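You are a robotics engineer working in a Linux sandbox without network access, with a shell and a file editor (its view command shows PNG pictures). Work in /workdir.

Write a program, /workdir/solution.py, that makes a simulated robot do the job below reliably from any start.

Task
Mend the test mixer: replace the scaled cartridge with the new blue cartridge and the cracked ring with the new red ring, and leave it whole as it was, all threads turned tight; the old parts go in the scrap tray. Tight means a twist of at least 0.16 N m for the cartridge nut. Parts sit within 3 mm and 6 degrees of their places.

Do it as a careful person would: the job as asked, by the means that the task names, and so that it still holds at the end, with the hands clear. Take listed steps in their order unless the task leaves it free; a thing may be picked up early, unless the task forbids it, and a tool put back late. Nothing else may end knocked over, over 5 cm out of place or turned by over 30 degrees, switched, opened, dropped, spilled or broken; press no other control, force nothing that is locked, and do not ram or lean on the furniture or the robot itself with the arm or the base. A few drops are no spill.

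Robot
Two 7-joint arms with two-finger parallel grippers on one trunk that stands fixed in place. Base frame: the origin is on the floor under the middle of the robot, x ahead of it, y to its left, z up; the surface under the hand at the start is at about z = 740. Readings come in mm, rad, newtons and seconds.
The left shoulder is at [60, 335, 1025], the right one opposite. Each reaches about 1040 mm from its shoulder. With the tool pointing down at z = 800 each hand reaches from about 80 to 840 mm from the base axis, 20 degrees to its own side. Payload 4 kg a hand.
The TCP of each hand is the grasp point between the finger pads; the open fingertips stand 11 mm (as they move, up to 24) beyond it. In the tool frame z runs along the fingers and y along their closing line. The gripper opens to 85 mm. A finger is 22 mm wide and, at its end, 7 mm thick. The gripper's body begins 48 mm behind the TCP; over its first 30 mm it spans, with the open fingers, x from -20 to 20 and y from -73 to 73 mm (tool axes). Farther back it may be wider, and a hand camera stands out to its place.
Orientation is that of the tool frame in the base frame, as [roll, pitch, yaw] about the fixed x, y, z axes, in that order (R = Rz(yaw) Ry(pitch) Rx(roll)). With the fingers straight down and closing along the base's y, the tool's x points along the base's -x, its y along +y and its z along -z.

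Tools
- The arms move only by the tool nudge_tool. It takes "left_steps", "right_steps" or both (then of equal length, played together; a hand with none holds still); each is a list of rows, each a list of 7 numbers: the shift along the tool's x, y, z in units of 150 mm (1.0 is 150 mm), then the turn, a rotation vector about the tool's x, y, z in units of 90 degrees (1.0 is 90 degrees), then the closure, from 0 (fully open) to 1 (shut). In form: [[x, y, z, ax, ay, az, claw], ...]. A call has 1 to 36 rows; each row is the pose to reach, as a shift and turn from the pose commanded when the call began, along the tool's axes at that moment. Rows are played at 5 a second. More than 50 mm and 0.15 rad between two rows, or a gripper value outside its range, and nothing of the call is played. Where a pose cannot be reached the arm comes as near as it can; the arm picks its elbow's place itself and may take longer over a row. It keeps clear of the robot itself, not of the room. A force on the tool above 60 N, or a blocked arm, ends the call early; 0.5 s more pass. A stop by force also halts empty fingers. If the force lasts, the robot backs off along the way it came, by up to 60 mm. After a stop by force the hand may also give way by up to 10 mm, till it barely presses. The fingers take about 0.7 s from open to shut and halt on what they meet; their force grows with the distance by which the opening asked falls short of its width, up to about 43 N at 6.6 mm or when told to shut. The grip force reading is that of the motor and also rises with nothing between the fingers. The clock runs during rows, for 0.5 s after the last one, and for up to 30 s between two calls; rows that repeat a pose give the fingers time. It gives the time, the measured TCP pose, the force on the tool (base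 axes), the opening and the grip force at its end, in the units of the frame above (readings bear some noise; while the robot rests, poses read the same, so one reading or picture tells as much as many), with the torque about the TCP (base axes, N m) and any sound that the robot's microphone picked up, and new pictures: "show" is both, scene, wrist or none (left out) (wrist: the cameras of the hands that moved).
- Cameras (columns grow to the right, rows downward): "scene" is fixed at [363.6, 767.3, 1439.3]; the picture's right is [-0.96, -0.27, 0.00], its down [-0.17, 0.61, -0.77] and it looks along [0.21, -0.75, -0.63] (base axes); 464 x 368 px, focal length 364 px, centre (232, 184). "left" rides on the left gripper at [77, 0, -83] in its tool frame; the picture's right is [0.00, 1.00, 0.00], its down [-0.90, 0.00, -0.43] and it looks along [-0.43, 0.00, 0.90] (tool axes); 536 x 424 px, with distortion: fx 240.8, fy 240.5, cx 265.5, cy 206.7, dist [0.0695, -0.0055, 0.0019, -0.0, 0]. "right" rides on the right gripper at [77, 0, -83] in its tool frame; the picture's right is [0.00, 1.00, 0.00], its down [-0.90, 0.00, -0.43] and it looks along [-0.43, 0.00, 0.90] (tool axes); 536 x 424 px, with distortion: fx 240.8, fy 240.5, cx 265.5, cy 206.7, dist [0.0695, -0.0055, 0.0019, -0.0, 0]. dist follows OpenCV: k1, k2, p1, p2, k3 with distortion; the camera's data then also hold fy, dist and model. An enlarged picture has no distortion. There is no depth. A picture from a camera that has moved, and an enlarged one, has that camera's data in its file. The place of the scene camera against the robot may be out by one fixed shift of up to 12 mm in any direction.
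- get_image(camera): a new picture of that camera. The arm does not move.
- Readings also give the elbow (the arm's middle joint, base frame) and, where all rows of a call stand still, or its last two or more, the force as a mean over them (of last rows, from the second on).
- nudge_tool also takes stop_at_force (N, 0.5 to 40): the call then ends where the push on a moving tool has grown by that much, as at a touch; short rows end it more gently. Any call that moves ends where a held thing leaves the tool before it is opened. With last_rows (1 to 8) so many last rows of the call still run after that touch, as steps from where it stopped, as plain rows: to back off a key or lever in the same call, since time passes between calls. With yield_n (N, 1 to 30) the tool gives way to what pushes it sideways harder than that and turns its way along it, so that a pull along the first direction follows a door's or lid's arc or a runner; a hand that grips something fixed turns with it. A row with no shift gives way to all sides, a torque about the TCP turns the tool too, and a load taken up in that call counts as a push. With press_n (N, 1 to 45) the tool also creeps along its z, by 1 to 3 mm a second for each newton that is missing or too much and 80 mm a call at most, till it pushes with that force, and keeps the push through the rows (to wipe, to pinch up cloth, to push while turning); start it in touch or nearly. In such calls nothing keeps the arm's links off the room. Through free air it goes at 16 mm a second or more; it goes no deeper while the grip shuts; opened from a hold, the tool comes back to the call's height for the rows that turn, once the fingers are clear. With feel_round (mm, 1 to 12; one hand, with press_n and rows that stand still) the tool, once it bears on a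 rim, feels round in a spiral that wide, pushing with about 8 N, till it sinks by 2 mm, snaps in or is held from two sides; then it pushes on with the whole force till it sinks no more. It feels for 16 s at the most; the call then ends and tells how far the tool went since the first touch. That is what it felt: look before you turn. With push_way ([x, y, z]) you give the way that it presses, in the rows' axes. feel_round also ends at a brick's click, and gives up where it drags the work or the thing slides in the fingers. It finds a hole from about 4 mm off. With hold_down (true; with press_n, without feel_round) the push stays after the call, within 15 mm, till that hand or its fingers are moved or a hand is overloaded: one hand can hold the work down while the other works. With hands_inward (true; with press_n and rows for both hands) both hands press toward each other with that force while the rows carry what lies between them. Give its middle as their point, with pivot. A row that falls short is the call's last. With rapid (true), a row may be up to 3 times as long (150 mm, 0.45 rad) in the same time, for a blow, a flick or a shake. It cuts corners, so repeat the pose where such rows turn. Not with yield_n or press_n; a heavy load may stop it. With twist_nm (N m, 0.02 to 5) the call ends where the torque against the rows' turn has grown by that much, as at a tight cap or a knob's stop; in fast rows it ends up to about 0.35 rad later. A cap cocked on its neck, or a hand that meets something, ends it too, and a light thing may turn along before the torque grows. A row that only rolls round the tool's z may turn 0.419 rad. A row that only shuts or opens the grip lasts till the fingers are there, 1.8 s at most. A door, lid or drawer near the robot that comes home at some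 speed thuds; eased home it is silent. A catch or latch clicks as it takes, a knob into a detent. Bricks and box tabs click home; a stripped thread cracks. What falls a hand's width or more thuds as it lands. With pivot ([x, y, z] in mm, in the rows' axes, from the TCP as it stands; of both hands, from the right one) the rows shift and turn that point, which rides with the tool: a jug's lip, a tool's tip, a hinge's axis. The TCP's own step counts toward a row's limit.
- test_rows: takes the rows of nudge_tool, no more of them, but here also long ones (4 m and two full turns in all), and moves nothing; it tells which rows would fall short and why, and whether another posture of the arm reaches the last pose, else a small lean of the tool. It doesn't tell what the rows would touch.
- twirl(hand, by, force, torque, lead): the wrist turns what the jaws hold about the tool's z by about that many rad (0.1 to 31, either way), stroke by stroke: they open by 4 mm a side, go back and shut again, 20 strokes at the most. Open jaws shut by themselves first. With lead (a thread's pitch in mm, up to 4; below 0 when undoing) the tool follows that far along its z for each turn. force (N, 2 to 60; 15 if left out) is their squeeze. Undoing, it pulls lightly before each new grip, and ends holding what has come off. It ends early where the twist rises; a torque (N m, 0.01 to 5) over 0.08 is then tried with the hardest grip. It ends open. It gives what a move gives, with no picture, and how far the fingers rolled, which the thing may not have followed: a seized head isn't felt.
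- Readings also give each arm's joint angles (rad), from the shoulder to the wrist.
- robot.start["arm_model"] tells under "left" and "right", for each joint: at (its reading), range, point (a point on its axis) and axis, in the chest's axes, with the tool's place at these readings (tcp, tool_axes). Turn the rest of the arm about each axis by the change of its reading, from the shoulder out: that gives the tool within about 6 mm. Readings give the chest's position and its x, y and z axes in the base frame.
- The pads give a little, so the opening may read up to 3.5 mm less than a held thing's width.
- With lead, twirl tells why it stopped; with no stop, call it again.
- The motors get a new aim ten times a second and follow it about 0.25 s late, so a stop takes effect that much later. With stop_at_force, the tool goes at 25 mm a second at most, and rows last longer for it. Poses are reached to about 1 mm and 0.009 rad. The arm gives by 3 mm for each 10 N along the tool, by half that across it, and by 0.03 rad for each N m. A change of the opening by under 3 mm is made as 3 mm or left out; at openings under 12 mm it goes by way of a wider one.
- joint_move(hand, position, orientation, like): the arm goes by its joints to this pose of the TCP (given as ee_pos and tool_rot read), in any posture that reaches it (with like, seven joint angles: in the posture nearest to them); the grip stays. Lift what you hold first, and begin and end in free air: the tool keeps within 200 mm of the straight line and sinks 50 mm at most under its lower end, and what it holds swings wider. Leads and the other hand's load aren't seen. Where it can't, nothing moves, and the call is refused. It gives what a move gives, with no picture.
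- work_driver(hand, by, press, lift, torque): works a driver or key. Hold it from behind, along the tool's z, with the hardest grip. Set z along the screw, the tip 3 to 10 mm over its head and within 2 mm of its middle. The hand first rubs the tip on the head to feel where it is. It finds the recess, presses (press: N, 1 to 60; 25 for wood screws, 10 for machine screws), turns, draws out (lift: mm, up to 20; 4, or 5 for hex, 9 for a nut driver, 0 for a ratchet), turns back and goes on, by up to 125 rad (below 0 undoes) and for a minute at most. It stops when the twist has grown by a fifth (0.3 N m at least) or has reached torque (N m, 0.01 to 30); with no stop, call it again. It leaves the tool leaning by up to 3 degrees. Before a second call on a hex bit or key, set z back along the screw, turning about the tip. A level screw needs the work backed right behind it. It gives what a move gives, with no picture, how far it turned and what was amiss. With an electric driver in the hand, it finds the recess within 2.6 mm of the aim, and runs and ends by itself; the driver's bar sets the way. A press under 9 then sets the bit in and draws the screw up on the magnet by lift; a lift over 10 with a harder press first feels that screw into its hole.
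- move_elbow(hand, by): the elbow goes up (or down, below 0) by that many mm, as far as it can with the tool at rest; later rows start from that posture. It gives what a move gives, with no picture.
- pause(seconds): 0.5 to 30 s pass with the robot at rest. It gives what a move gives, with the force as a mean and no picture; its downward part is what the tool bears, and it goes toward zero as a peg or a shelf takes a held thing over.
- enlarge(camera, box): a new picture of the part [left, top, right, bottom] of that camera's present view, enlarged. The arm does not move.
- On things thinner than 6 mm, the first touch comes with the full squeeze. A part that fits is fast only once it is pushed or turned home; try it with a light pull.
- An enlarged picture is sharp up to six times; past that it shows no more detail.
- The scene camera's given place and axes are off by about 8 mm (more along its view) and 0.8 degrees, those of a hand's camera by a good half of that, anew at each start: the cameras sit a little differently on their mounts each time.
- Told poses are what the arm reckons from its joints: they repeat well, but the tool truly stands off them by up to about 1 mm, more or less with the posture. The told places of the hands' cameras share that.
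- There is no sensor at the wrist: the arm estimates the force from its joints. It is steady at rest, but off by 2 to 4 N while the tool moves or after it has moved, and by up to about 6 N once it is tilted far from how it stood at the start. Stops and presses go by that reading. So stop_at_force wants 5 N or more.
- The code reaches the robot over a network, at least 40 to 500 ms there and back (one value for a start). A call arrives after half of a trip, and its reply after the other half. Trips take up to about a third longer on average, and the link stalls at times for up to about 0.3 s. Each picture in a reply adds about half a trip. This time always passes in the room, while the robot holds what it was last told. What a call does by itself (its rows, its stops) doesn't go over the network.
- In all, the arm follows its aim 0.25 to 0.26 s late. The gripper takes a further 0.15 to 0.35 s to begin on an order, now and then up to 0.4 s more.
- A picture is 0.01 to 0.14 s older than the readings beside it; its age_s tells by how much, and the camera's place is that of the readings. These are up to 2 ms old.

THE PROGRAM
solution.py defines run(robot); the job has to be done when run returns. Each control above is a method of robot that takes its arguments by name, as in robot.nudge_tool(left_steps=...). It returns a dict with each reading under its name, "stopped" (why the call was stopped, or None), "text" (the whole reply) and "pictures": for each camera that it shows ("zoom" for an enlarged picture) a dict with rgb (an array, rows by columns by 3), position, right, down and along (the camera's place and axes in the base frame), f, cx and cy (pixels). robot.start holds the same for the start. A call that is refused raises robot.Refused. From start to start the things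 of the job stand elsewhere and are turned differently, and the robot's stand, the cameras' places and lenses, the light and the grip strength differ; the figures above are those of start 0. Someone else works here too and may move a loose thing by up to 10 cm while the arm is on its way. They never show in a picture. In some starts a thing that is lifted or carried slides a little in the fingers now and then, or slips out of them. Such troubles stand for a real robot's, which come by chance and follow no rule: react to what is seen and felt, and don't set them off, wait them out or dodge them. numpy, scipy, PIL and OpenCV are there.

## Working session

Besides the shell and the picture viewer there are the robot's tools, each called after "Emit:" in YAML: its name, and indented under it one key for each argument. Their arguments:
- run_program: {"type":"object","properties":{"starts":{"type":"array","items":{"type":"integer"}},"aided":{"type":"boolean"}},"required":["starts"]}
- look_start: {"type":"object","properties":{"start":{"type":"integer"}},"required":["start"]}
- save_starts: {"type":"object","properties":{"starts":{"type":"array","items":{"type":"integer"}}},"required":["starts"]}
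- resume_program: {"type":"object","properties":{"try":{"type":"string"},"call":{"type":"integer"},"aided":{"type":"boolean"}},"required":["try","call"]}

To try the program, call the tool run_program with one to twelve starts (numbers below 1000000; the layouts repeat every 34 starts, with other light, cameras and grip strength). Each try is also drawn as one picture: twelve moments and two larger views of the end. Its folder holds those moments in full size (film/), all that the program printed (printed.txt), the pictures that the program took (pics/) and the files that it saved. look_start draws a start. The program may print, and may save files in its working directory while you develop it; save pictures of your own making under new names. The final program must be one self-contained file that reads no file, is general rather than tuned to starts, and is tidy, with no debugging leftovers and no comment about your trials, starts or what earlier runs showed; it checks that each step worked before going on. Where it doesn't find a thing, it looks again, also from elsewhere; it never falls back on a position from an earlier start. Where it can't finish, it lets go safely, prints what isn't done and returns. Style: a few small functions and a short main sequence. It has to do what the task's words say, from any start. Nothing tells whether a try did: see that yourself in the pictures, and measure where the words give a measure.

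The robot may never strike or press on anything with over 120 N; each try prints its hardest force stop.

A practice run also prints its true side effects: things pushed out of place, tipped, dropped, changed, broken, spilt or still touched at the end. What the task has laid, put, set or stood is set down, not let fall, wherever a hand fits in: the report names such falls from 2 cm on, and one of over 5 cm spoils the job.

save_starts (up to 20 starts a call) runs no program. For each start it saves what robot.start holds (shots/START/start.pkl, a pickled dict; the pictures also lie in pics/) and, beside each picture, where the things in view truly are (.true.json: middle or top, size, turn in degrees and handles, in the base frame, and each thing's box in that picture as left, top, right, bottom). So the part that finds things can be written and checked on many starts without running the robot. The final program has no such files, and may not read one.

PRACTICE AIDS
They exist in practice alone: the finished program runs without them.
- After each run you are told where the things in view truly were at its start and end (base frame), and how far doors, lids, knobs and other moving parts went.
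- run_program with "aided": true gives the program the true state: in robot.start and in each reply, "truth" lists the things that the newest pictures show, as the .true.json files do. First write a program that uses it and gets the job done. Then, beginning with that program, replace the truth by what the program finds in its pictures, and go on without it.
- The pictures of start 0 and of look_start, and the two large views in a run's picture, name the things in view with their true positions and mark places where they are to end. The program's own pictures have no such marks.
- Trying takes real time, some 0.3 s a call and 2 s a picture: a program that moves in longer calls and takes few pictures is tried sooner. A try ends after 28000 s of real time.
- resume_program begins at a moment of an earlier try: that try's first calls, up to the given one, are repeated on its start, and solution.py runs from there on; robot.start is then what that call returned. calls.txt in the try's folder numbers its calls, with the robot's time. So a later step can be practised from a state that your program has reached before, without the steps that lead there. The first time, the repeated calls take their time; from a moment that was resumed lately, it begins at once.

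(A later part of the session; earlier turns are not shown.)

Emit:
run_program:
  starts: [0,1,2,3,5,6,7,9,10,13,14,19]
  aided: true

```text
start 0: the program ran to its end; ended at 1207 s after 526 calls; force stops 0; side effects: none; picture: runs/027_start0/film.png
truly, at the start (base frame, mm): blue cartridge middle [760.0, -128.0, 774.0], turned 128.0 degrees; red ring middle [521.0, -303.0, 745.0], turned -178.0 degrees; tap shroud middle [630.0, 0.0, 878.0], turned -90.0 degrees; mixer lever middle [595.0, 0.0, 916.0], turned -90.0 degrees; scrap tray top [607.0, 352.0, 744.0], turned -110.0 degrees; scrap tray middle [607.0, 352.0, 757.0], turned -110.0 degrees
truly, at the end (base frame, mm): blue cartridge middle [630.0, 0.0, 886.0], turned 136.0 degrees; red ring middle [631.0, 0.0, 895.0], turned -150.0 degrees; tap shroud middle [630.0, 0.0, 878.0], turned -71.0 degrees; mixer lever middle [596.0, 0.0, 916.0], turned -90.0 degrees; scaled cartridge middle [596.0, 324.0, 777.0], turned 44.0 degrees; cracked ring middle [613.0, 370.0, 749.0], turned -63.0 degrees; scrap tray top [606.0, 352.0, 744.0], turned -110.0 degrees; scrap tray middle [606.0, 352.0, 757.0], turned -110.0 degrees
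  toss shroud 0
Trouble: the shroud slipped out of the fingers.
  toss scaled cartridge 8
Trouble: the scaled cartridge slipped out of the fingers.
Trouble: the scaled cartridge slipped out of the fingers.
  toss cartridge nut 4
Trouble: the cartridge nut slipped out of the fingers.
  toss shroud 7
Trouble: the shroud slipped out of the fingers.
The mixer is mended.

start 1: the program ran to its end; ended at 783 s after 343 calls; force stops 0; side effects: none; picture: runs/027_start1/film.png
truly, at the start (base frame, mm): blue cartridge middle [458.0, -221.0, 774.0], turned -62.0 degrees; red ring middle [630.0, -144.0, 745.0], turned -26.0 degrees; tap shroud middle [630.0, 0.0, 878.0], turned -90.0 degrees; mixer lever middle [595.0, 0.0, 916.0], turned -90.0 degrees; scrap tray top [748.0, 245.0, 744.0], turned -55.0 degrees
truly, at the end (base frame, mm): blue cartridge middle [630.0, 0.0, 886.0], turned -48.0 degrees; red ring middle [630.0, 0.0, 895.0], turned -27.0 degrees; tap shroud middle [630.0, 0.0, 878.0], turned -26.0 degrees; mixer lever middle [596.0, -1.0, 916.0], turned -88.0 degrees; scaled cartridge middle [759.0, 226.0, 777.0], turned 17.0 degrees; cracked ring middle [730.0, 266.0, 749.0], turned -1.0 degrees; scrap tray top [748.0, 245.0, 744.0], turned -55.0 degrees; scrap tray middle [748.0, 245.0, 757.0], turned -55.0 degrees
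  toss shroud 4
Trouble: the shroud slipped out of the fingers.
Trouble: the fingers missed the blue cartridge, or caught more.
Trouble: no hand can take the blue cartridge where it has to go.
  toss cartridge nut 0
Trouble: the cartridge nut slipped out of the fingers.
The mixer is mended.

start 2: the program ran to its end; ended at 910 s after 398 calls; force stops 0; side effects: none; picture: runs/027_start2/film.png
truly, at the start (base frame, mm): blue cartridge middle [726.0, -97.0, 774.0], turned 26.0 degrees; red ring middle [674.0, -188.0, 745.0], turned -100.0 degrees; tap shroud middle [680.0, 50.0, 878.0], turned -90.0 degrees; mixer lever middle [645.0, 50.0, 916.0], turned -90.0 degrees; scrap tray top [679.0, 293.0, 744.0], turned -107.0 degrees
truly, at the end (base frame, mm): red ring middle [679.0, 50.0, 895.0], turned -72.0 degrees; tap shroud middle [680.0, 50.0, 878.0], turned 125.0 degrees; mixer lever middle [646.0, 49.0, 916.0], turned -89.0 degrees; scaled cartridge middle [680.0, 318.0, 777.0], turned -32.0 degrees; cracked ring middle [664.0, 270.0, 749.0], turned -100.0 degrees; scrap tray top [679.0, 293.0, 744.0], turned -107.0 degrees; scrap tray middle [679.0, 293.0, 757.0], turned -107.0 degrees
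  toss shroud 1
Trouble: the shroud slipped out of the fingers.
  toss cracked ring 1
Trouble: the cracked ring slipped out of the fingers.
  toss scaled cartridge 0
Trouble: the scaled cartridge slipped out of the fingers.
  toss cartridge nut 2
Trouble: the cartridge nut slipped out of the fingers.
  toss shroud 6
Trouble: the shroud slipped out of the fingers.
The mixer is mended.

start 3: the program ran to its end; ended at 849 s after 354 calls; force stops 0; side effects: none; picture: runs/027_start3/film.png
truly, at the start (base frame, mm): blue cartridge middle [718.0, -371.0, 774.0], turned 1.0 degrees; red ring middle [611.0, -307.0, 745.0], turned 176.0 degrees; tap shroud middle [630.0, -150.0, 878.0], turned -90.0 degrees; mixer lever middle [595.0, -150.0, 916.0], turned -90.0 degrees; scrap tray top [633.0, 127.0, 744.0], turned -82.0 degrees
truly, at the end (base frame, mm): blue cartridge middle [630.0, -150.0, 886.0], turned 15.0 degrees; red ring middle [630.0, -150.0, 895.0], turned -161.0 degrees; tap shroud middle [630.0, -150.0, 878.0], turned -69.0 degrees; mixer lever middle [596.0, -151.0, 916.0], turned -89.0 degrees; scaled cartridge middle [630.0, 152.0, 777.0], turned -150.0 degrees; cracked ring middle [634.0, 105.0, 749.0], turned -132.0 degrees; scrap tray top [633.0, 128.0, 744.0], turned -82.0 degrees; scrap tray middle [633.0, 128.0, 757.0], turned -82.0 degrees
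  toss lever 1
Trouble: the lever slipped out of the fingers.
The mixer is mended.

start 5: the program ran to its end; ended at 1015 s after 484 calls; force stops 0; side effects: none; picture: runs/027_start5/film.png
truly, at the start (base frame, mm): blue cartridge middle [559.0, -201.0, 774.0], turned -123.0 degrees; red ring middle [394.0, -193.0, 745.0], turned 113.0 degrees; tap shroud middle [630.0, -50.0, 878.0], turned -90.0 degrees; mixer lever middle [595.0, -50.0, 916.0], turned -90.0 degrees; scrap tray top [665.0, 167.0, 744.0], turned -103.0 degrees
truly, at the end (base frame, mm): blue cartridge middle [630.0, -50.0, 886.0], turned -105.0 degrees; red ring middle [630.0, -50.0, 895.0], turned 117.0 degrees; tap shroud middle [630.0, -50.0, 878.0], turned -77.0 degrees; mixer lever middle [596.0, -51.0, 916.0], turned -88.0 degrees; scaled cartridge middle [656.0, 144.0, 777.0], turned -15.0 degrees; cracked ring middle [668.0, 193.0, 749.0], turned -28.0 degrees; scrap tray top [665.0, 167.0, 744.0], turned -103.0 degrees; scrap tray middle [665.0, 167.0, 757.0], turned -103.0 degrees
  toss lever 9
Trouble: the lever slipped out of the fingers.
  toss cartridge nut 1
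Trouble: the cartridge nut slipped out of the fingers.
  toss blue cartridge 4
Trouble: the blue cartridge slipped out of the fingers.
Trouble: the blue cartridge is not to be seen.
  toss cartridge nut 1
Trouble: the cartridge nut slipped out of the fingers.
  toss shroud 0
Trouble: the shroud slipped out of the fingers.
  toss lever 0
Trouble: the lever slipped out of the fingers.
The mixer is mended.

start 6: the program ran to its end; ended at 864 s after 368 calls; force stops 0; side effects: none; picture: runs/027_start6/film.png
truly, at the start (base frame, mm): blue cartridge middle [637.0, -263.0, 774.0], turned 27.0 degrees; red ring middle [456.0, -241.0, 745.0], turned 30.0 degrees; tap shroud middle [630.0, -50.0, 878.0], turned -90.0 degrees; mixer lever middle [596.0, -50.0, 916.0], turned -90.0 degrees; scrap tray top [495.0, 234.0, 744.0], turned -117.0 degrees; scrap tray middle [495.0, 234.0, 757.0], turned -117.0 degrees
truly, at the end (base frame, mm): blue cartridge middle [630.0, -50.0, 886.0], turned 43.0 degrees; red ring middle [630.0, -50.0, 895.0], turned 48.0 degrees; tap shroud middle [630.0, -50.0, 878.0], turned -105.0 degrees; mixer lever middle [596.0, -51.0, 916.0], turned -87.0 degrees; scaled cartridge middle [505.0, 254.0, 777.0], turned 108.0 degrees; cracked ring middle [484.0, 210.0, 749.0], turned -135.0 degrees; scrap tray top [494.0, 234.0, 744.0], turned -118.0 degrees; scrap tray middle [494.0, 234.0, 757.0], turned -118.0 degrees
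  toss cracked ring 5
Trouble: the cracked ring slipped out of the fingers.
  toss cartridge nut 2
Trouble: the cartridge nut slipped out of the fingers.
  toss scaled cartridge 7
Trouble: the scaled cartridge slipped out of the fingers.
The mixer is mended.

start 7: the program ran to its end; ended at 971 s after 478 calls; force stops 0; side effects: none; picture: runs/027_start7/film.png
truly, at the start (base frame, mm): blue cartridge middle [726.0, -270.0, 774.0], turned -54.0 degrees; red ring middle [636.0, -331.0, 745.0], turned -145.0 degrees; tap shroud middle [630.0, -100.0, 878.0], turned -90.0 degrees; mixer lever middle [595.0, -100.0, 916.0], turned -90.0 degrees; scrap tray top [718.0, 269.0, 744.0], turned -71.0 degrees
truly, at the end (base frame, mm): blue cartridge middle [630.0, -100.0, 886.0], turned -103.0 degrees; red ring middle [630.0, -99.0, 895.0], turned -113.0 degrees; mixer lever middle [596.0, -101.0, 916.0], turned -88.0 degrees; scaled cartridge middle [722.0, 243.0, 777.0], turned 19.0 degrees; cracked ring middle [707.0, 290.0, 749.0], turned 0.0 degrees; scrap tray top [718.0, 268.0, 744.0], turned -71.0 degrees; scrap tray middle [718.0, 268.0, 757.0], turned -71.0 degrees
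  toss lever 0
Trouble: the lever slipped out of the fingers.
  toss cartridge nut 0
Trouble: the cartridge nut slipped out of the fingers.
  toss blue cartridge 0
Trouble: the blue cartridge slipped out of the fingers.
Trouble: the blue cartridge is not to be seen.
Trouble: the blue cartridge is not to be seen.
  toss lever 1
Trouble: the lever slipped out of the fingers.
The mixer is mended.

start 9: the program ran to its end; ended at 1081 s after 507 calls; force stops 0; side effects: none; picture: runs/027_start9/film.png
truly, at the start (base frame, mm): blue cartridge middle [524.0, -323.0, 774.0], turned 109.0 degrees; red ring middle [534.0, -179.0, 745.0], turned 158.0 degrees; tap shroud middle [630.0, -50.0, 878.0], turned -90.0 degrees; mixer lever middle [596.0, -50.0, 916.0], turned -90.0 degrees; scrap tray top [520.0, 296.0, 744.0], turned -58.0 degrees
truly, at the end (base frame, mm): blue cartridge middle [630.0, -49.0, 886.0], turned 134.0 degrees; red ring middle [630.0, -50.0, 895.0], turned -158.0 degrees; tap shroud middle [630.0, -50.0, 878.0], turned -45.0 degrees; mixer lever middle [596.0, -49.0, 916.0], turned -91.0 degrees; scaled cartridge middle [531.0, 273.0, 777.0], turned -51.0 degrees; cracked ring middle [504.0, 315.0, 749.0], turned 24.0 degrees; scrap tray top [520.0, 296.0, 744.0], turned -58.0 degrees; scrap tray middle [520.0, 296.0, 757.0], turned -58.0 degrees
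  toss lever 1
Trouble: the lever slipped out of the fingers.
  toss cartridge nut 1
Trouble: the cartridge nut slipped out of the fingers.
  toss scaled cartridge 1
Trouble: the scaled cartridge slipped out of the fingers.
  toss blue cartridge 6
Trouble: the blue cartridge slipped out of the fingers.
  toss cartridge nut 0
Trouble: the cartridge nut slipped out of the fingers.
  toss shroud 1
Trouble: the shroud slipped out of the fingers.
The mixer is mended.

start 10: the program ran to its end; ended at 465 s after 242 calls; force stops 0; side effects: none; picture: runs/027_start10/film.png
truly, at the start (base frame, mm): blue cartridge middle [625.0, -237.0, 774.0], turned -91.0 degrees; red ring middle [484.0, -379.0, 745.0], turned -154.0 degrees; tap shroud middle [630.0, -50.0, 878.0], turned -90.0 degrees; mixer lever middle [595.0, -50.0, 916.0], turned -90.0 degrees; scrap tray top [491.0, 276.0, 744.0], turned -73.0 degrees; scrap tray middle [491.0, 276.0, 757.0], turned -73.0 degrees
truly, at the end (base frame, mm): blue cartridge middle [630.0, -49.0, 885.0], turned -68.0 degrees; red ring middle [484.0, -379.0, 745.0], turned -154.0 degrees; cartridge nut middle [632.0, -47.0, 883.0], turned 0.0 degrees; tap shroud middle [427.0, -41.0, 766.0], turned -76.0 degrees; mixer lever middle [406.0, -210.0, 752.0], turned -104.0 degrees; scaled cartridge middle [496.0, 251.0, 777.0], turned 13.0 degrees; cracked ring middle [482.0, 299.0, 749.0], turned -1.0 degrees; scrap tray top [491.0, 276.0, 744.0], turned -73.0 degrees; scrap tray middle [491.0, 276.0, 757.0], turned -73.0 degrees
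  toss shroud 4
Trouble: the shroud slipped out of the fingers.
  toss blue cartridge 5
Trouble: the blue cartridge slipped out of the fingers.
  toss cartridge nut 7
Trouble: the cartridge nut slipped out of the fingers.
Trouble: no hand can take the cartridge nut where it has to go.
Trouble: the cartridge nut can't be stood on the table.
Trouble: the cartridge nut can't be stood on the table.
Not done: screw the nut tight; fit the red ring; fit the shroud; fit the lever; see that the old parts are in the tray

start 13: the program ran to its end; ended at 958 s after 465 calls; force stops 0; side effects: none; picture: runs/027_start13/film.png
truly, at the start (base frame, mm): blue cartridge middle [629.0, -188.0, 774.0], turned 178.0 degrees; red ring middle [494.0, 6.0, 745.0], turned -126.0 degrees; tap shroud middle [630.0, 0.0, 878.0], turned -90.0 degrees; mixer lever middle [595.0, 0.0, 916.0], turned -90.0 degrees; scrap tray top [733.0, 261.0, 744.0], turned -94.0 degrees
truly, at the end (base frame, mm): blue cartridge middle [630.0, 0.0, 886.0], turned -165.0 degrees; red ring middle [630.0, 0.0, 895.0], turned -152.0 degrees; tap shroud middle [630.0, 0.0, 878.0], turned -75.0 degrees; mixer lever middle [596.0, -1.0, 916.0], turned -88.0 degrees; scaled cartridge middle [727.0, 235.0, 777.0], turned -38.0 degrees; cracked ring middle [730.0, 285.0, 749.0], turned -27.0 degrees; scrap tray top [733.0, 261.0, 744.0], turned -94.0 degrees; scrap tray middle [733.0, 261.0, 757.0], turned -94.0 degrees
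  toss lever 2
Trouble: the lever slipped out of the fingers.
Trouble: the left arm fell short.
  toss scaled cartridge 9
Trouble: the scaled cartridge slipped out of the fingers.
  toss cartridge nut 1
Trouble: the cartridge nut slipped out of the fingers.
Trouble: the fingers do not get round the cartridge nut.
Trouble: the fingers do not get round the cartridge nut.
Trouble: the fingers missed the red ring, or caught more.
The mixer is mended.

start 14: the program ran to its end; ended at 710 s after 377 calls; force stops 0; side effects: hk nut on the floor; picture: runs/027_start14/film.png
truly, at the start (base frame, mm): blue cartridge middle [615.0, -168.0, 774.0], turned 71.0 degrees; red ring middle [728.0, -356.0, 745.0], turned 34.0 degrees; tap shroud middle [630.0, -50.0, 878.0], turned -90.0 degrees; mixer lever middle [595.0, -50.0, 916.0], turned -90.0 degrees; scrap tray top [627.0, 294.0, 744.0], turned -106.0 degrees
truly, at the end (base frame, mm): blue cartridge middle [630.0, -51.0, 886.0], turned -108.0 degrees; red ring middle [728.0, -356.0, 745.0], turned 34.0 degrees; tap shroud middle [441.0, -161.0, 766.0], turned -82.0 degrees; mixer lever middle [470.0, -448.0, 752.0], turned 176.0 degrees; scaled cartridge middle [636.0, 319.0, 777.0], turned -32.0 degrees; cracked ring middle [621.0, 271.0, 749.0], turned -30.0 degrees; scrap tray top [629.0, 296.0, 744.0], turned -107.0 degrees; scrap tray middle [629.0, 296.0, 757.0], turned -107.0 degrees
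  toss lever 5
Trouble: the lever slipped out of the fingers.
Trouble: the cartridge nut slipped out of the fingers.
Trouble: the blue cartridge slipped out of the fingers.
  toss cartridge nut 3
Trouble: the cartridge nut slipped out of the fingers.
Trouble: the cartridge nut can't be stood on the table.
Trouble: the cartridge nut is not to be seen.
Trouble: the cartridge nut is not to be seen.
Not done: screw the nut tight; fit the red ring; fit the shroud; fit the lever; see that the old parts are in the tray

start 19: the program ran to its end; ended at 770 s after 362 calls; force stops 0; side effects: none; picture: runs/027_start19/film.png
truly, at the start (base frame, mm): blue cartridge middle [551.0, -28.0, 774.0], turned 103.0 degrees; red ring middle [662.0, -405.0, 745.0], turned 161.0 degrees; tap shroud middle [680.0, -50.0, 878.0], turned -90.0 degrees; mixer lever middle [645.0, -50.0, 916.0], turned -90.0 degrees; scrap tray top [537.0, 197.0, 744.0], turned -115.0 degrees; scrap tray middle [537.0, 197.0, 757.0], turned -115.0 degrees
truly, at the end (base frame, mm): blue cartridge middle [680.0, -50.0, 886.0], turned 59.0 degrees; red ring middle [680.0, -50.0, 895.0], turned -169.0 degrees; tap shroud middle [680.0, -50.0, 878.0], turned -76.0 degrees; mixer lever middle [646.0, -50.0, 916.0], turned -90.0 degrees; scaled cartridge middle [544.0, 221.0, 777.0], turned -164.0 degrees; cracked ring middle [523.0, 176.0, 749.0], turned 179.0 degrees; scrap tray top [537.0, 197.0, 744.0], turned -115.0 degrees; scrap tray middle [537.0, 197.0, 757.0], turned -115.0 degrees
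  toss lever 1
Trouble: the lever slipped out of the fingers.
  toss cartridge nut 6
Trouble: the cartridge nut slipped out of the fingers.
  toss blue cartridge 0
Trouble: the blue cartridge slipped out of the fingers.
  toss red ring 3
Trouble: the red ring slipped out of the fingers.
  toss shroud 0
Trouble: the shroud slipped out of the fingers.
Trouble: the cartridge nut does not show where it should be.
The mixer is mended.
```

```bash
cd /workdir && ls dev && wc -l dev/p*.py && cat dev/build.sh && ls runs | tail -30
```

```text
build.sh
dims.py
dims2.py
e1.py
e2.py
harness.py
lib.py
mont.py
old
p1_parts.py
p2_see.py
p3_hand.py
p4_bench.py
p5_job.py
vw.py
x1.py
x2.py
x3.py
x4.py
x5.py
  251 dev/p1_parts.py
  165 dev/p2_see.py
  188 dev/p3_hand.py
  167 dev/p4_bench.py
  443 dev/p5_job.py
 1214 total
#!/bin/bash
cd /workdir
if [ "$1" = final ]; then cat dev/p[1-5]_*.py > solution.py; else cat dev/p[1-5]_*.py dev/harness.py $1 > solution.py; fi
python3 -c "import ast;ast.parse(open('solution.py').read())" && python3 -m pyflakes solution.py 2>/dev/null | head; wc -l solution.py
023_start5
023_start9
024_start2
024_start35
024_start5
024_start9
025_start11
025_start13
025_start14
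025_start20
025_start35
025_start5
026_start11
026_start15
026_start20
026_start21
026_start35
026_start4
027_start0
027_start1
027_start10
027_start13
027_start14
027_start19
027_start2
027_start3
027_start5
027_start6
027_start7
027_start9
```

```bash
cd /workdir && cat dev/p1_parts.py dev/p2_see.py
```

```text
"""Mend the test mixer: take it apart, swap its cartridge and ring, and build it up again.

Lengths are in mm and angles in rad, in the base frame unless told otherwise. A pose is a
position and a rotation matrix. A thing's pose is the middle of its foot, with z along its axis.
"""
import contextlib
import itertools
from collections import namedtuple

import cv2
import numpy as np
from scipy.optimize import least_squares
from scipy.spatial.transform import Rotation

Pose = namedtuple("Pose", "p R")
UP = np.array([0.0, 0.0, 1.0])
DOWN = np.diag([-1.0, 1.0, -1.0])  # the tool's axes with the fingers straight down
TABLE = 740.0
TIGHT = 0.4  # N m, for the cartridge nut
PITCH = 1.5  # of its thread
THREAD = 6 * np.pi  # the nut's way from the first touch till it is tight
ROLLS = (0.7, 2.0, 3.3, 1.3)  # how the hands like to be turned at the first try of a step, and at further ones


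class Trouble(Exception):
    """A step did not work out."""


# ---------------------------------------------------------------- geometry

def turn(vector):
    return Rotation.from_rotvec(vector).as_matrix()


def yawed(angle):
    return turn(UP * angle)


def tipped(angle, by):
    """The axes of a thing whose top is tipped toward a heading."""
    return yawed(angle) @ turn([0, by, 0])


def heading(vector):
    return np.arctan2(vector[1], vector[0])


def nearest_angle(angle, to):
    return to + (angle - to + np.pi) % (2 * np.pi) - np.pi


def lifted(pose, by):
    return Pose(pose.p + UP * by, pose.R)


def place(pose, points):
    """Points given in a pose's own frame, in the outer frame."""
    return np.asarray(points, float) @ pose.R.T + pose.p


def compose(outer, inner):
    return Pose(place(outer, inner.p), outer.R @ inner.R)


def invert(pose):
    return Pose(-pose.R.T @ pose.p, pose.R.T)


def gap(a, b):
    """The distance and the angle between two poses."""
    return np.linalg.norm(a.p - b.p), Rotation.from_matrix(a.R.T @ b.R).magnitude()


def apart(a, b):
    """The level distance between two poses."""
    return np.linalg.norm((a.p - b.p)[:2])


def slant(pose):
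    """The angle between a pose's z axis and the vertical."""
    return np.arccos(np.clip(pose.R[2, 2], -1, 1))


def lattice(*axes):
    return np.stack(np.meshgrid(*axes, indexing="ij"), -1).reshape(-1, len(axes)).astype(float)


def circle(radius, z, count):
    a = np.arange(count) * 2 * np.pi / count
    return np.c_[radius * np.cos(a), radius * np.sin(a), np.full(count, float(z))]


def line(a, b):
    """Points from one place to another, and their tangents."""
    points = np.linspace(a, b, int(np.linalg.norm(b - a) / 2.5) + 2)
    return points, np.tile(b - a, (len(points), 1))


def fingertip(width):
    """How far the fingertips stand beyond the TCP at an opening."""
    return np.interp(width, [20, 35, 45, 56, 70, 85], [24.4, 23.2, 22.0, 20.2, 16.5, 11.1])


# ---------------------------------------------------------------- the things

class Part:
    """A turned part of the mixer.

    outline: (radius, height) of its outer edges, from the foot up; holes: the radii of the holes
    in its foot and top; patch: (radius, height) of a circle that shows its colour; tips: how far
    over its foot the fingertips go; pinch: the height of the middle of the pads' touch; seat: its
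    foot's height over the body's shoulder when fitted; mouth: that height where its close fit
    begins; clear: where it is free of the mixer; push: the force that sends it home.
    """
    TILTS = (0.0, np.pi / 2, np.pi)  # at which it can be put down

    def __init__(self, name, colour, outline, holes, patch, tips=0, pinch=0, seat=0, mouth=0, clear=74, push=0):
        self.name, self.colour, self.outline = name, colour, np.array(outline, float)
        self.holes, self.patch, self.tips, self.pinch = holes, circle(*patch, 24), tips, pinch
        self.seat, self.mouth, self.clear, self.push = seat, mouth, clear, push
        self.radius, self.height = self.outline.max(0)
        self.solids = [np.vstack([circle(r, z, 16) for r, z in [(outline[0][0], 0)] + outline])]  # convex pieces
        self.middle = UP * np.mean([z for r, z in outline if r == self.radius])  # of its widest section
        self.pose, self.lost = None, False

    def strokes(self, eye):
        """Points on the edges that may show from an eye, and their tangents; all in the part's frame."""
        rims = [*self.outline] + [(r, z) for r, z in zip(self.holes, self.outline[[0, -1], 1]) if r]
        strokes = [(rim, np.cross(UP, rim)) for rim in (circle(r, z, int(10 + 2.5 * r)) for r, z in rims)]
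        for (r, low), (r_above, high) in zip(self.outline, self.outline[1:]):
            if r == r_above and np.hypot(*eye[:2]) > r:
                for a in heading(eye) + np.array([-1, 1]) * np.arccos(r / np.hypot(*eye[:2])):
                    strokes.append(line(*lattice([r * np.cos(a)], [r * np.sin(a)], [low + 1.5, high - 1.5])))
        return strokes

    def hides(self, points):
        r, heights = self.outline.T
        wall = np.interp(points[..., 2], heights + np.arange(len(r)) * 1e-6, r, left=0, right=0)
        return np.hypot(points[..., 0], points[..., 1]) < wall - 0.25

    def attitudes(self):
        """The ways in which the part can rest: upright, upside down or on its side."""
        sides = [tipped(a, np.pi / 2) for a in np.arange(0, 6.2, np.pi / 12) if self.height > self.radius]
        return [np.eye(3)] + [DOWN] * (self.holes[0] != self.holes[1]) + sides

    def resting(self, spot, R):
        """The part's pose when it rests in an attitude with its middle over a spot."""
        return Pose(spot - np.r_[(R @ self.middle)[:2], (np.vstack(self.solids) @ R[2]).min()], R)

    def turns(self, pose, count=24):
        """Some poses that count as the same as one."""
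        return [Pose(pose.p, pose.R @ yawed(2 * np.pi * k / count)) for k in range(count)]

    def grips(self, leans):
        """The ways to hold the part, as its poses in the tool frame."""
        for lean in leans:
            R, tip = turn([0, lean, 0]) @ DOWN, fingertip(2 * self.radius)
            if abs(lean) > 0.5:
                yield Pose(UP * (tip - 7) - R @ self.middle, R)
            else:
                beyond = (self.pinch - self.tips - 11 * abs(np.sin(lean))) / np.cos(lean)
                yield Pose(UP * (tip - beyond) - R @ (UP * self.pinch), R)
            if abs(lean) == np.pi / 2 and self.height > 2 * self.radius:  # a slim part that lies, by its ends
                R = yawed(np.pi / 2) @ R
                yield Pose(UP * (fingertip(self.height) - 7) - R @ (UP * self.height / 2), R)

    def span(self, grip):
        """The opening at which the fingers hold the part in a grip."""
        return self.height if abs(grip.R[1, 2]) > 0.9 else 2 * self.radius


class Lever(Part):
    """A hub with a handle along its x, a red and a blue dot on top, and a socket underneath."""
    DOTS = np.array([[4.0, -7.5, 25.0], [4.0, 7.5, 25.0]])
    TIP = np.array([95.0, 0.0, 16.0])
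    TILTS = (0.0, 1.05, np.pi)

    def __init__(self):
        super().__init__("lever", "chrome", [(26, 0), (26, 22), (24, 24.2)], (0, 0), (18, 24),
                         tips=3, pinch=13, seat=52, mouth=67.5, clear=76, push=25)
        self.solids.append(lattice(np.linspace(20, 95, 6), [-11, 11], [16, 24]))

    def strokes(self, eye):
        if eye[2] > 0:
            rim = circle(4, 0, 24)
            return super().strokes(eye) + [(rim + dot, np.cross(UP, rim)) for dot in self.DOTS]
        rim, handle = circle(6.2, 0, 30), [line(*lattice([26, 93], [y], [16.5])) for y in (-10.7, 10.7)]
        return super().strokes(eye) + handle + [(rim, np.cross(UP, rim))]

    def hides(self, points):
        return super().hides(points) | (np.abs(points - [58, 0, 20]) < [37, 10.5, 3.5]).all(-1)

    def attitudes(self):
        return [np.eye(3)] + [tipped(a, np.pi) for a in np.arange(0, 6.2, 0.1)]

    def turns(self, pose, count=1):
        return [pose]

    def grips(self, leans):
        for grip, yaw in itertools.product(super().grips(leans), (0, -0.3, 0.3, np.pi, np.pi - 0.3, np.pi + 0.3)):
            yield Pose(grip.p, grip.R @ yawed(yaw))


class Body(Part):
    """The mixer's body from its shoulder, with the spout along its x and the plate below."""
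    SHOULDER = 112.0  # over the table

    def __init__(self):
        super().__init__("mixer body", "brass", [(27.5, 0), (21.2, 0), (21.2, 12.8), (20, 14)], (0, 18.2), (19.2, 14))
        self.floor = lattice([-73, 73], [-73, 73], [20 - self.SHOULDER])
        self.solids += [np.vstack([circle(27.5, z, 16) for z in (self.floor[0, 2], 0)]), lattice([0, 120], [-17, 17], [-36, -18])]


class Tray(Part):
    """The scrap tray; the edges of its rim tell where it stands."""

    def __init__(self):
        super().__init__("scrap tray", "red", [(75, 0), (75, 35)], (0, 0), (50, 4), pinch=30)
        self.floor = lattice([-61, 61], [-56, 56], [4])
        self.rims = [np.array([[1, 1, 1], [-1, 1, 1], [-1, -1, 1], [1, -1, 1]]) * [x, y, 36.5] for x, y in ((65, 60), (61, 56))]
        self.solids = [np.vstack([rim[[k - 1, k]] for rim in self.rims]) for k in range(4)]

    def strokes(self, eye):
        return [line(rim[k - 1], rim[k]) for rim in self.rims for k in range(4)]

    def hides(self, points):
        return np.zeros(points.shape[:-1], bool)

    def attitudes(self):
        return [yawed(a) for a in np.arange(0, 3.1, np.pi / 36)]

    def resting(self, spot, R):
        return Pose(spot * [1, 1, 0] + UP * TABLE, R)


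def cartridge(name, colour):
    outline = [(17.5, 3), (17.5, 34), (16.6, 35.5), (11, 35.5), (11, 46.8), (9.9, 48.3), (4.5, 48.3), (4.5, 66.5), (3.1, 67.9)]
    return Part(name, colour, outline, (0, 0), (14, 30), tips=16, pinch=25, seat=0, mouth=14, clear=22, push=12)


def ring(name, colour):
    return Part(name, colour, [(16.9, 0.5), (16.9, 9.6)], (11.3, 11.3), (14, 9), tips=2, pinch=6, seat=38, mouth=48, push=10)


def nut():
    return Part("cartridge nut", "brass", [(24.6, 0), (24.6, 36)], (21.6, 11.5), (18, 32), tips=12, pinch=24, seat=2, mouth=14)


def shroud():
    return Part("shroud", "chrome", [(28, 0), (28, 49.1), (25.5, 52)], (25.5, 7.5), (17, 44),
                tips=19, pinch=35, seat=0, mouth=38, push=24)


# ---------------------------------------------------------------- pictures

STANDING = (5, 5, 1.5, 0.005, 0.005, 0.05)  # how far a guess may be out, along and about x, y and z
HELD = (3, 0.6, 4, 0.005, 0.08, 0.03)
ASKEW = (5, 5, 7, 0.16, 0.16, 0.16)


def camera_pose(picture):
    return Pose(np.array(picture["position"], float), np.c_[picture["right"], picture["down"], picture["along"]])


def corrected(camera, error):
    return compose(camera, Pose(error[:3], turn(error[3:])))


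def table_gains(rgb):
    """Gains that take a camera's colour cast out, from a picture that mostly shows the green table."""
    height, width = rgb.shape[:2]
    return np.array([95, 120, 98]) / np.median(rgb[height // 7:height * 3 // 5, width // 5:-width // 5], (0, 1))


class View:
    """An enlarged (so undistorted) picture of a hand's camera, with the mount's error taken out."""

    def __init__(self, picture, hand):
        self.rgb = (picture["rgb"] * hand.gains).astype(np.float32)
        self.f, self.centre = picture["f"], np.array([picture["cx"], picture["cy"]])
        self.told = camera_pose(picture)
        self.camera = corrected(self.told, hand.error)
        self.tool, self.width, self.load, self.grip = hand.pose, hand.width, hand.part, hand.grip
        self.fields = {}

    def project(self, points):
        d = (points - self.camera.p) @ self.camera.R
        return d[..., :2] / np.maximum(d[..., 2:], 1.0) * self.f + self.centre

    def sample(self, image, points):
        """An image's values at a table of points; 0 outside the picture."""
        return cv2.remap(image, self.project(points).astype(np.float32), None, cv2.INTER_LINEAR)

    def shows(self, points):
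        """Which points lie in the picture, and neither behind the fingers nor behind what they hold."""
        pixels = self.project(points)
        inside = ((pixels > 3) & (pixels < np.array(self.rgb.shape[1::-1]) - 4)).all(-1)
        eye = place(invert(self.tool), self.camera.p)
        rays = place(invert(self.tool), points) - eye
        tip, half = fingertip(self.width), self.width / 2
        for level in np.arange(-12, 13, 3.0):
            along = (level - eye[0]) / np.minimum(rays[..., 0], -1e-6)
            y, z = np.abs(eye[1] + along * rays[..., 1]), eye[2] + along * rays[..., 2]
            finger = (y > half - 0.7) & (y < half + 12 + np.clip(1.5 * (tip - 15 - z), 0, 60))
            inside &= ~((along < 1.02) & (z < tip + 1) & (finger | (z < -47)))
        if self.load:
            middle = place(self.grip, UP * self.load.height / 2) - eye
            size = np.hypot(self.load.radius, self.load.height / 2)
            miss = np.linalg.norm(np.cross(rays, middle), axis=-1) / np.linalg.norm(rays, axis=-1)
            inside &= (miss > size) | (np.linalg.norm(rays - middle, axis=-1) < size + 15)
        return inside

    def mask(self, colour):
        """1 where the picture has a colour, else 0."""
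        r, g, b = cv2.split(np.log(cv2.GaussianBlur(self.rgb, (0, 0), 0.9) + 2))
        r, b = r - g, b - g
        green = (r < -0.11) & (b < -0.07) & (b - r < 0.3) & (g > 3)
        red = (r > 0.42) & (b > -0.45 * r - 0.1)
        blue = (b - r > 0.35) & (b > 0.08)
        brass = (b < -0.42) & (r > 0) & ~red
        tan = (r - b > 0.2) & (r > 0.04) & ~red
        return {"green": green, "red": red, "blue": blue, "brass": brass, "tan": tan,
                "chrome": ~(red | blue | brass)}[colour].astype(np.float32)

    def blobs(self, colour, z, least, most):
        """The middles of a colour's patches at the height z whose areas lie in a range (mm²)."""
        _, _, stats, pixels = cv2.connectedComponentsWithStats(self.mask(colour).astype(np.uint8))
        rays = np.c_[(pixels[1:] - self.centre) / self.f, np.ones(len(pixels) - 1)] @ self.camera.R.T
        depth = (z - self.camera.p[2]) / np.minimum(rays[:, 2], -1e-6)
        area = stats[1:, cv2.CC_STAT_AREA] * (depth / self.f) ** 2 / np.linalg.norm(rays, axis=1)
        return (self.camera.p + rays * depth[:, None])[(area > least) & (area < most)]

    def dot_pairs(self, z):
        """The pairs of a red and a blue dot, as on the lever, at the height z."""
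        pairs = itertools.product(self.blobs("red", z, 12, 90), self.blobs("blue", z, 12, 90))
        return [np.array(pair) for pair in pairs if 11 < np.linalg.norm(pair[0] - pair[1]) < 19]

    def edge_field(self, blur):
        """The strength of edges at a blur (pixels), as a vector at twice their normal's angle."""
        blur = round(max(blur, 1.0), 1)
        if blur not in self.fields:
            image = cv2.GaussianBlur(np.sqrt(self.rgb), (0, 0), blur)
            gx, gy = (cv2.Sobel(image, cv2.CV_32F, *axis) * blur / 8 for axis in ((1, 0), (0, 1)))
            xx, xy, yy = (gx * gx).sum(2), (gx * gy).sum(2), (gy * gy).sum(2)
            size = np.sqrt(xx + yy) + 1e-6
            self.fields[blur] = np.dstack([xx - yy, 2 * xy]) / (size * (size + 0.2))[..., None]
        return self.fields[blur]


def visible_edges(view, part, pose):
    """Points on the edges that a part shows in a view, and their tangents, in the part's frame."""
    eye = place(invert(pose), view.camera.p)
    points, tangents = map(np.vstack, zip(*part.strokes(eye)))
    rays = (eye - points) / np.linalg.norm(eye - points, axis=1, keepdims=True)
    hidden = part.hides(points[:, None] + rays[:, None] * np.arange(1.0, 70, 1.5)[:, None]).any(1)
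    keep = ~hidden & view.shows(place(pose, points))
    return points[keep], tangents[keep] / np.linalg.norm(tangents[keep], axis=1, keepdims=True)


def edge_scores(view, part, pose, trials, blur):
    """How well (0 to 1) the edges that a part shows at a pose match a picture, at a row of poses near it."""
    points, tangents = visible_edges(view, part, pose)
    if len(points) < 40:
        return np.zeros(len(trials.p))
    along = view.project(place(pose, points + 0.1 * tangents)) - view.project(place(pose, points))
    double = 2 * np.arctan2(along[:, 0], -along[:, 1])
    field = view.edge_field(blur * view.f / np.linalg.norm(view.camera.p - place(pose, UP * part.pinch)))
    edges = view.sample(field, points @ trials.R.swapaxes(-1, -2) + trials.p[:, None])
    return (edges[..., 0] * np.cos(double) + edges[..., 1] * np.sin(double)).mean(1)


def match(view, part, guess, spread, axes):
    """The best score of a part near a guess, and its pose there; 0 unless its colour shows too.

    spread: how far the guess may be out along and about the given axes. The search draws poses
    at random, and narrows down on the best of them while the picture gets sharper.
    """
    pivot, spread = UP * part.pinch, np.array(spread, float) + 1e-6
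    dice, mean, scatter = np.random.default_rng(0), np.zeros(6), np.eye(6)

    def poses(draws):
        R = turn((draws * spread)[..., 3:] @ axes.T) @ guess.R
        return Pose(place(guess, pivot) + (draws * spread)[..., :3] @ axes.T - R @ pivot, R)

    for blur in (1.6, 1.1, 0.8, 0.55, 0.55, 0.4, 0.4, 0.28, 0.28, 0.2, 0.2, 0.2, 0.2):
        draws = dice.multivariate_normal(mean, scatter, 2500 if blur > 1 else 500)
        scores = edge_scores(view, part, poses(mean), poses(draws), blur)
        best = np.argsort(0.002 * (draws ** 2).sum(1) - scores)[:25]
        shift, mean = draws[best] - mean, np.average(draws[best], 0, np.arange(25, 0, -1) ** 2)
        scatter = 0.8 * np.cov(draws[best].T) + 0.15 * shift.T @ shift / 25 + 0.1 * scatter
    patch = place(poses(mean), part.patch)
    coloured = view.sample(view.mask(part.colour), patch[None])[0][view.shows(patch)]
    return scores[best[0]] * (coloured.sum() > 0.35 * len(coloured)), poses(mean)


def recognise(view, part, guesses, spread=STANDING, axes=np.eye(3)):
    """A part's best score and pose near some guesses; that it is askew is believed only if it matches much better."""
    matches = [(0.0, None)]
    for guess in guesses:
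        score, pose = match(view, part, guess, ASKEW, axes)
        matches += [match(view, part, guess, spread, axes), (score - 0.06, pose)]
    return max(matches, key=lambda option: option[0])


def likely_poses(view, part, spots):
    """Where among some spots a part most likely rests: the best few poses at each of the best few places."""
    tiles, places = np.round(spots[:, :2] / 60), []
    for tile in np.unique(tiles, axis=0):
        group, options = spots[(tiles == tile).all(1)], []
        for R in part.attitudes():
            trials = part.resting(group, R)
            scores = edge_scores(view, part, part.resting(group.mean(0), R), trials, 2.0)
            options.append((scores.max(), Pose(trials.p[scores.argmax()], R)))
        places.append(sorted(options, key=lambda option: -option[0])[:3])
    places.sort(key=lambda options: -options[0][0])
    return [[pose for _, pose in options] for options in places[:3] if options[0][0] > 0.7 * places[0][0][0]]
```

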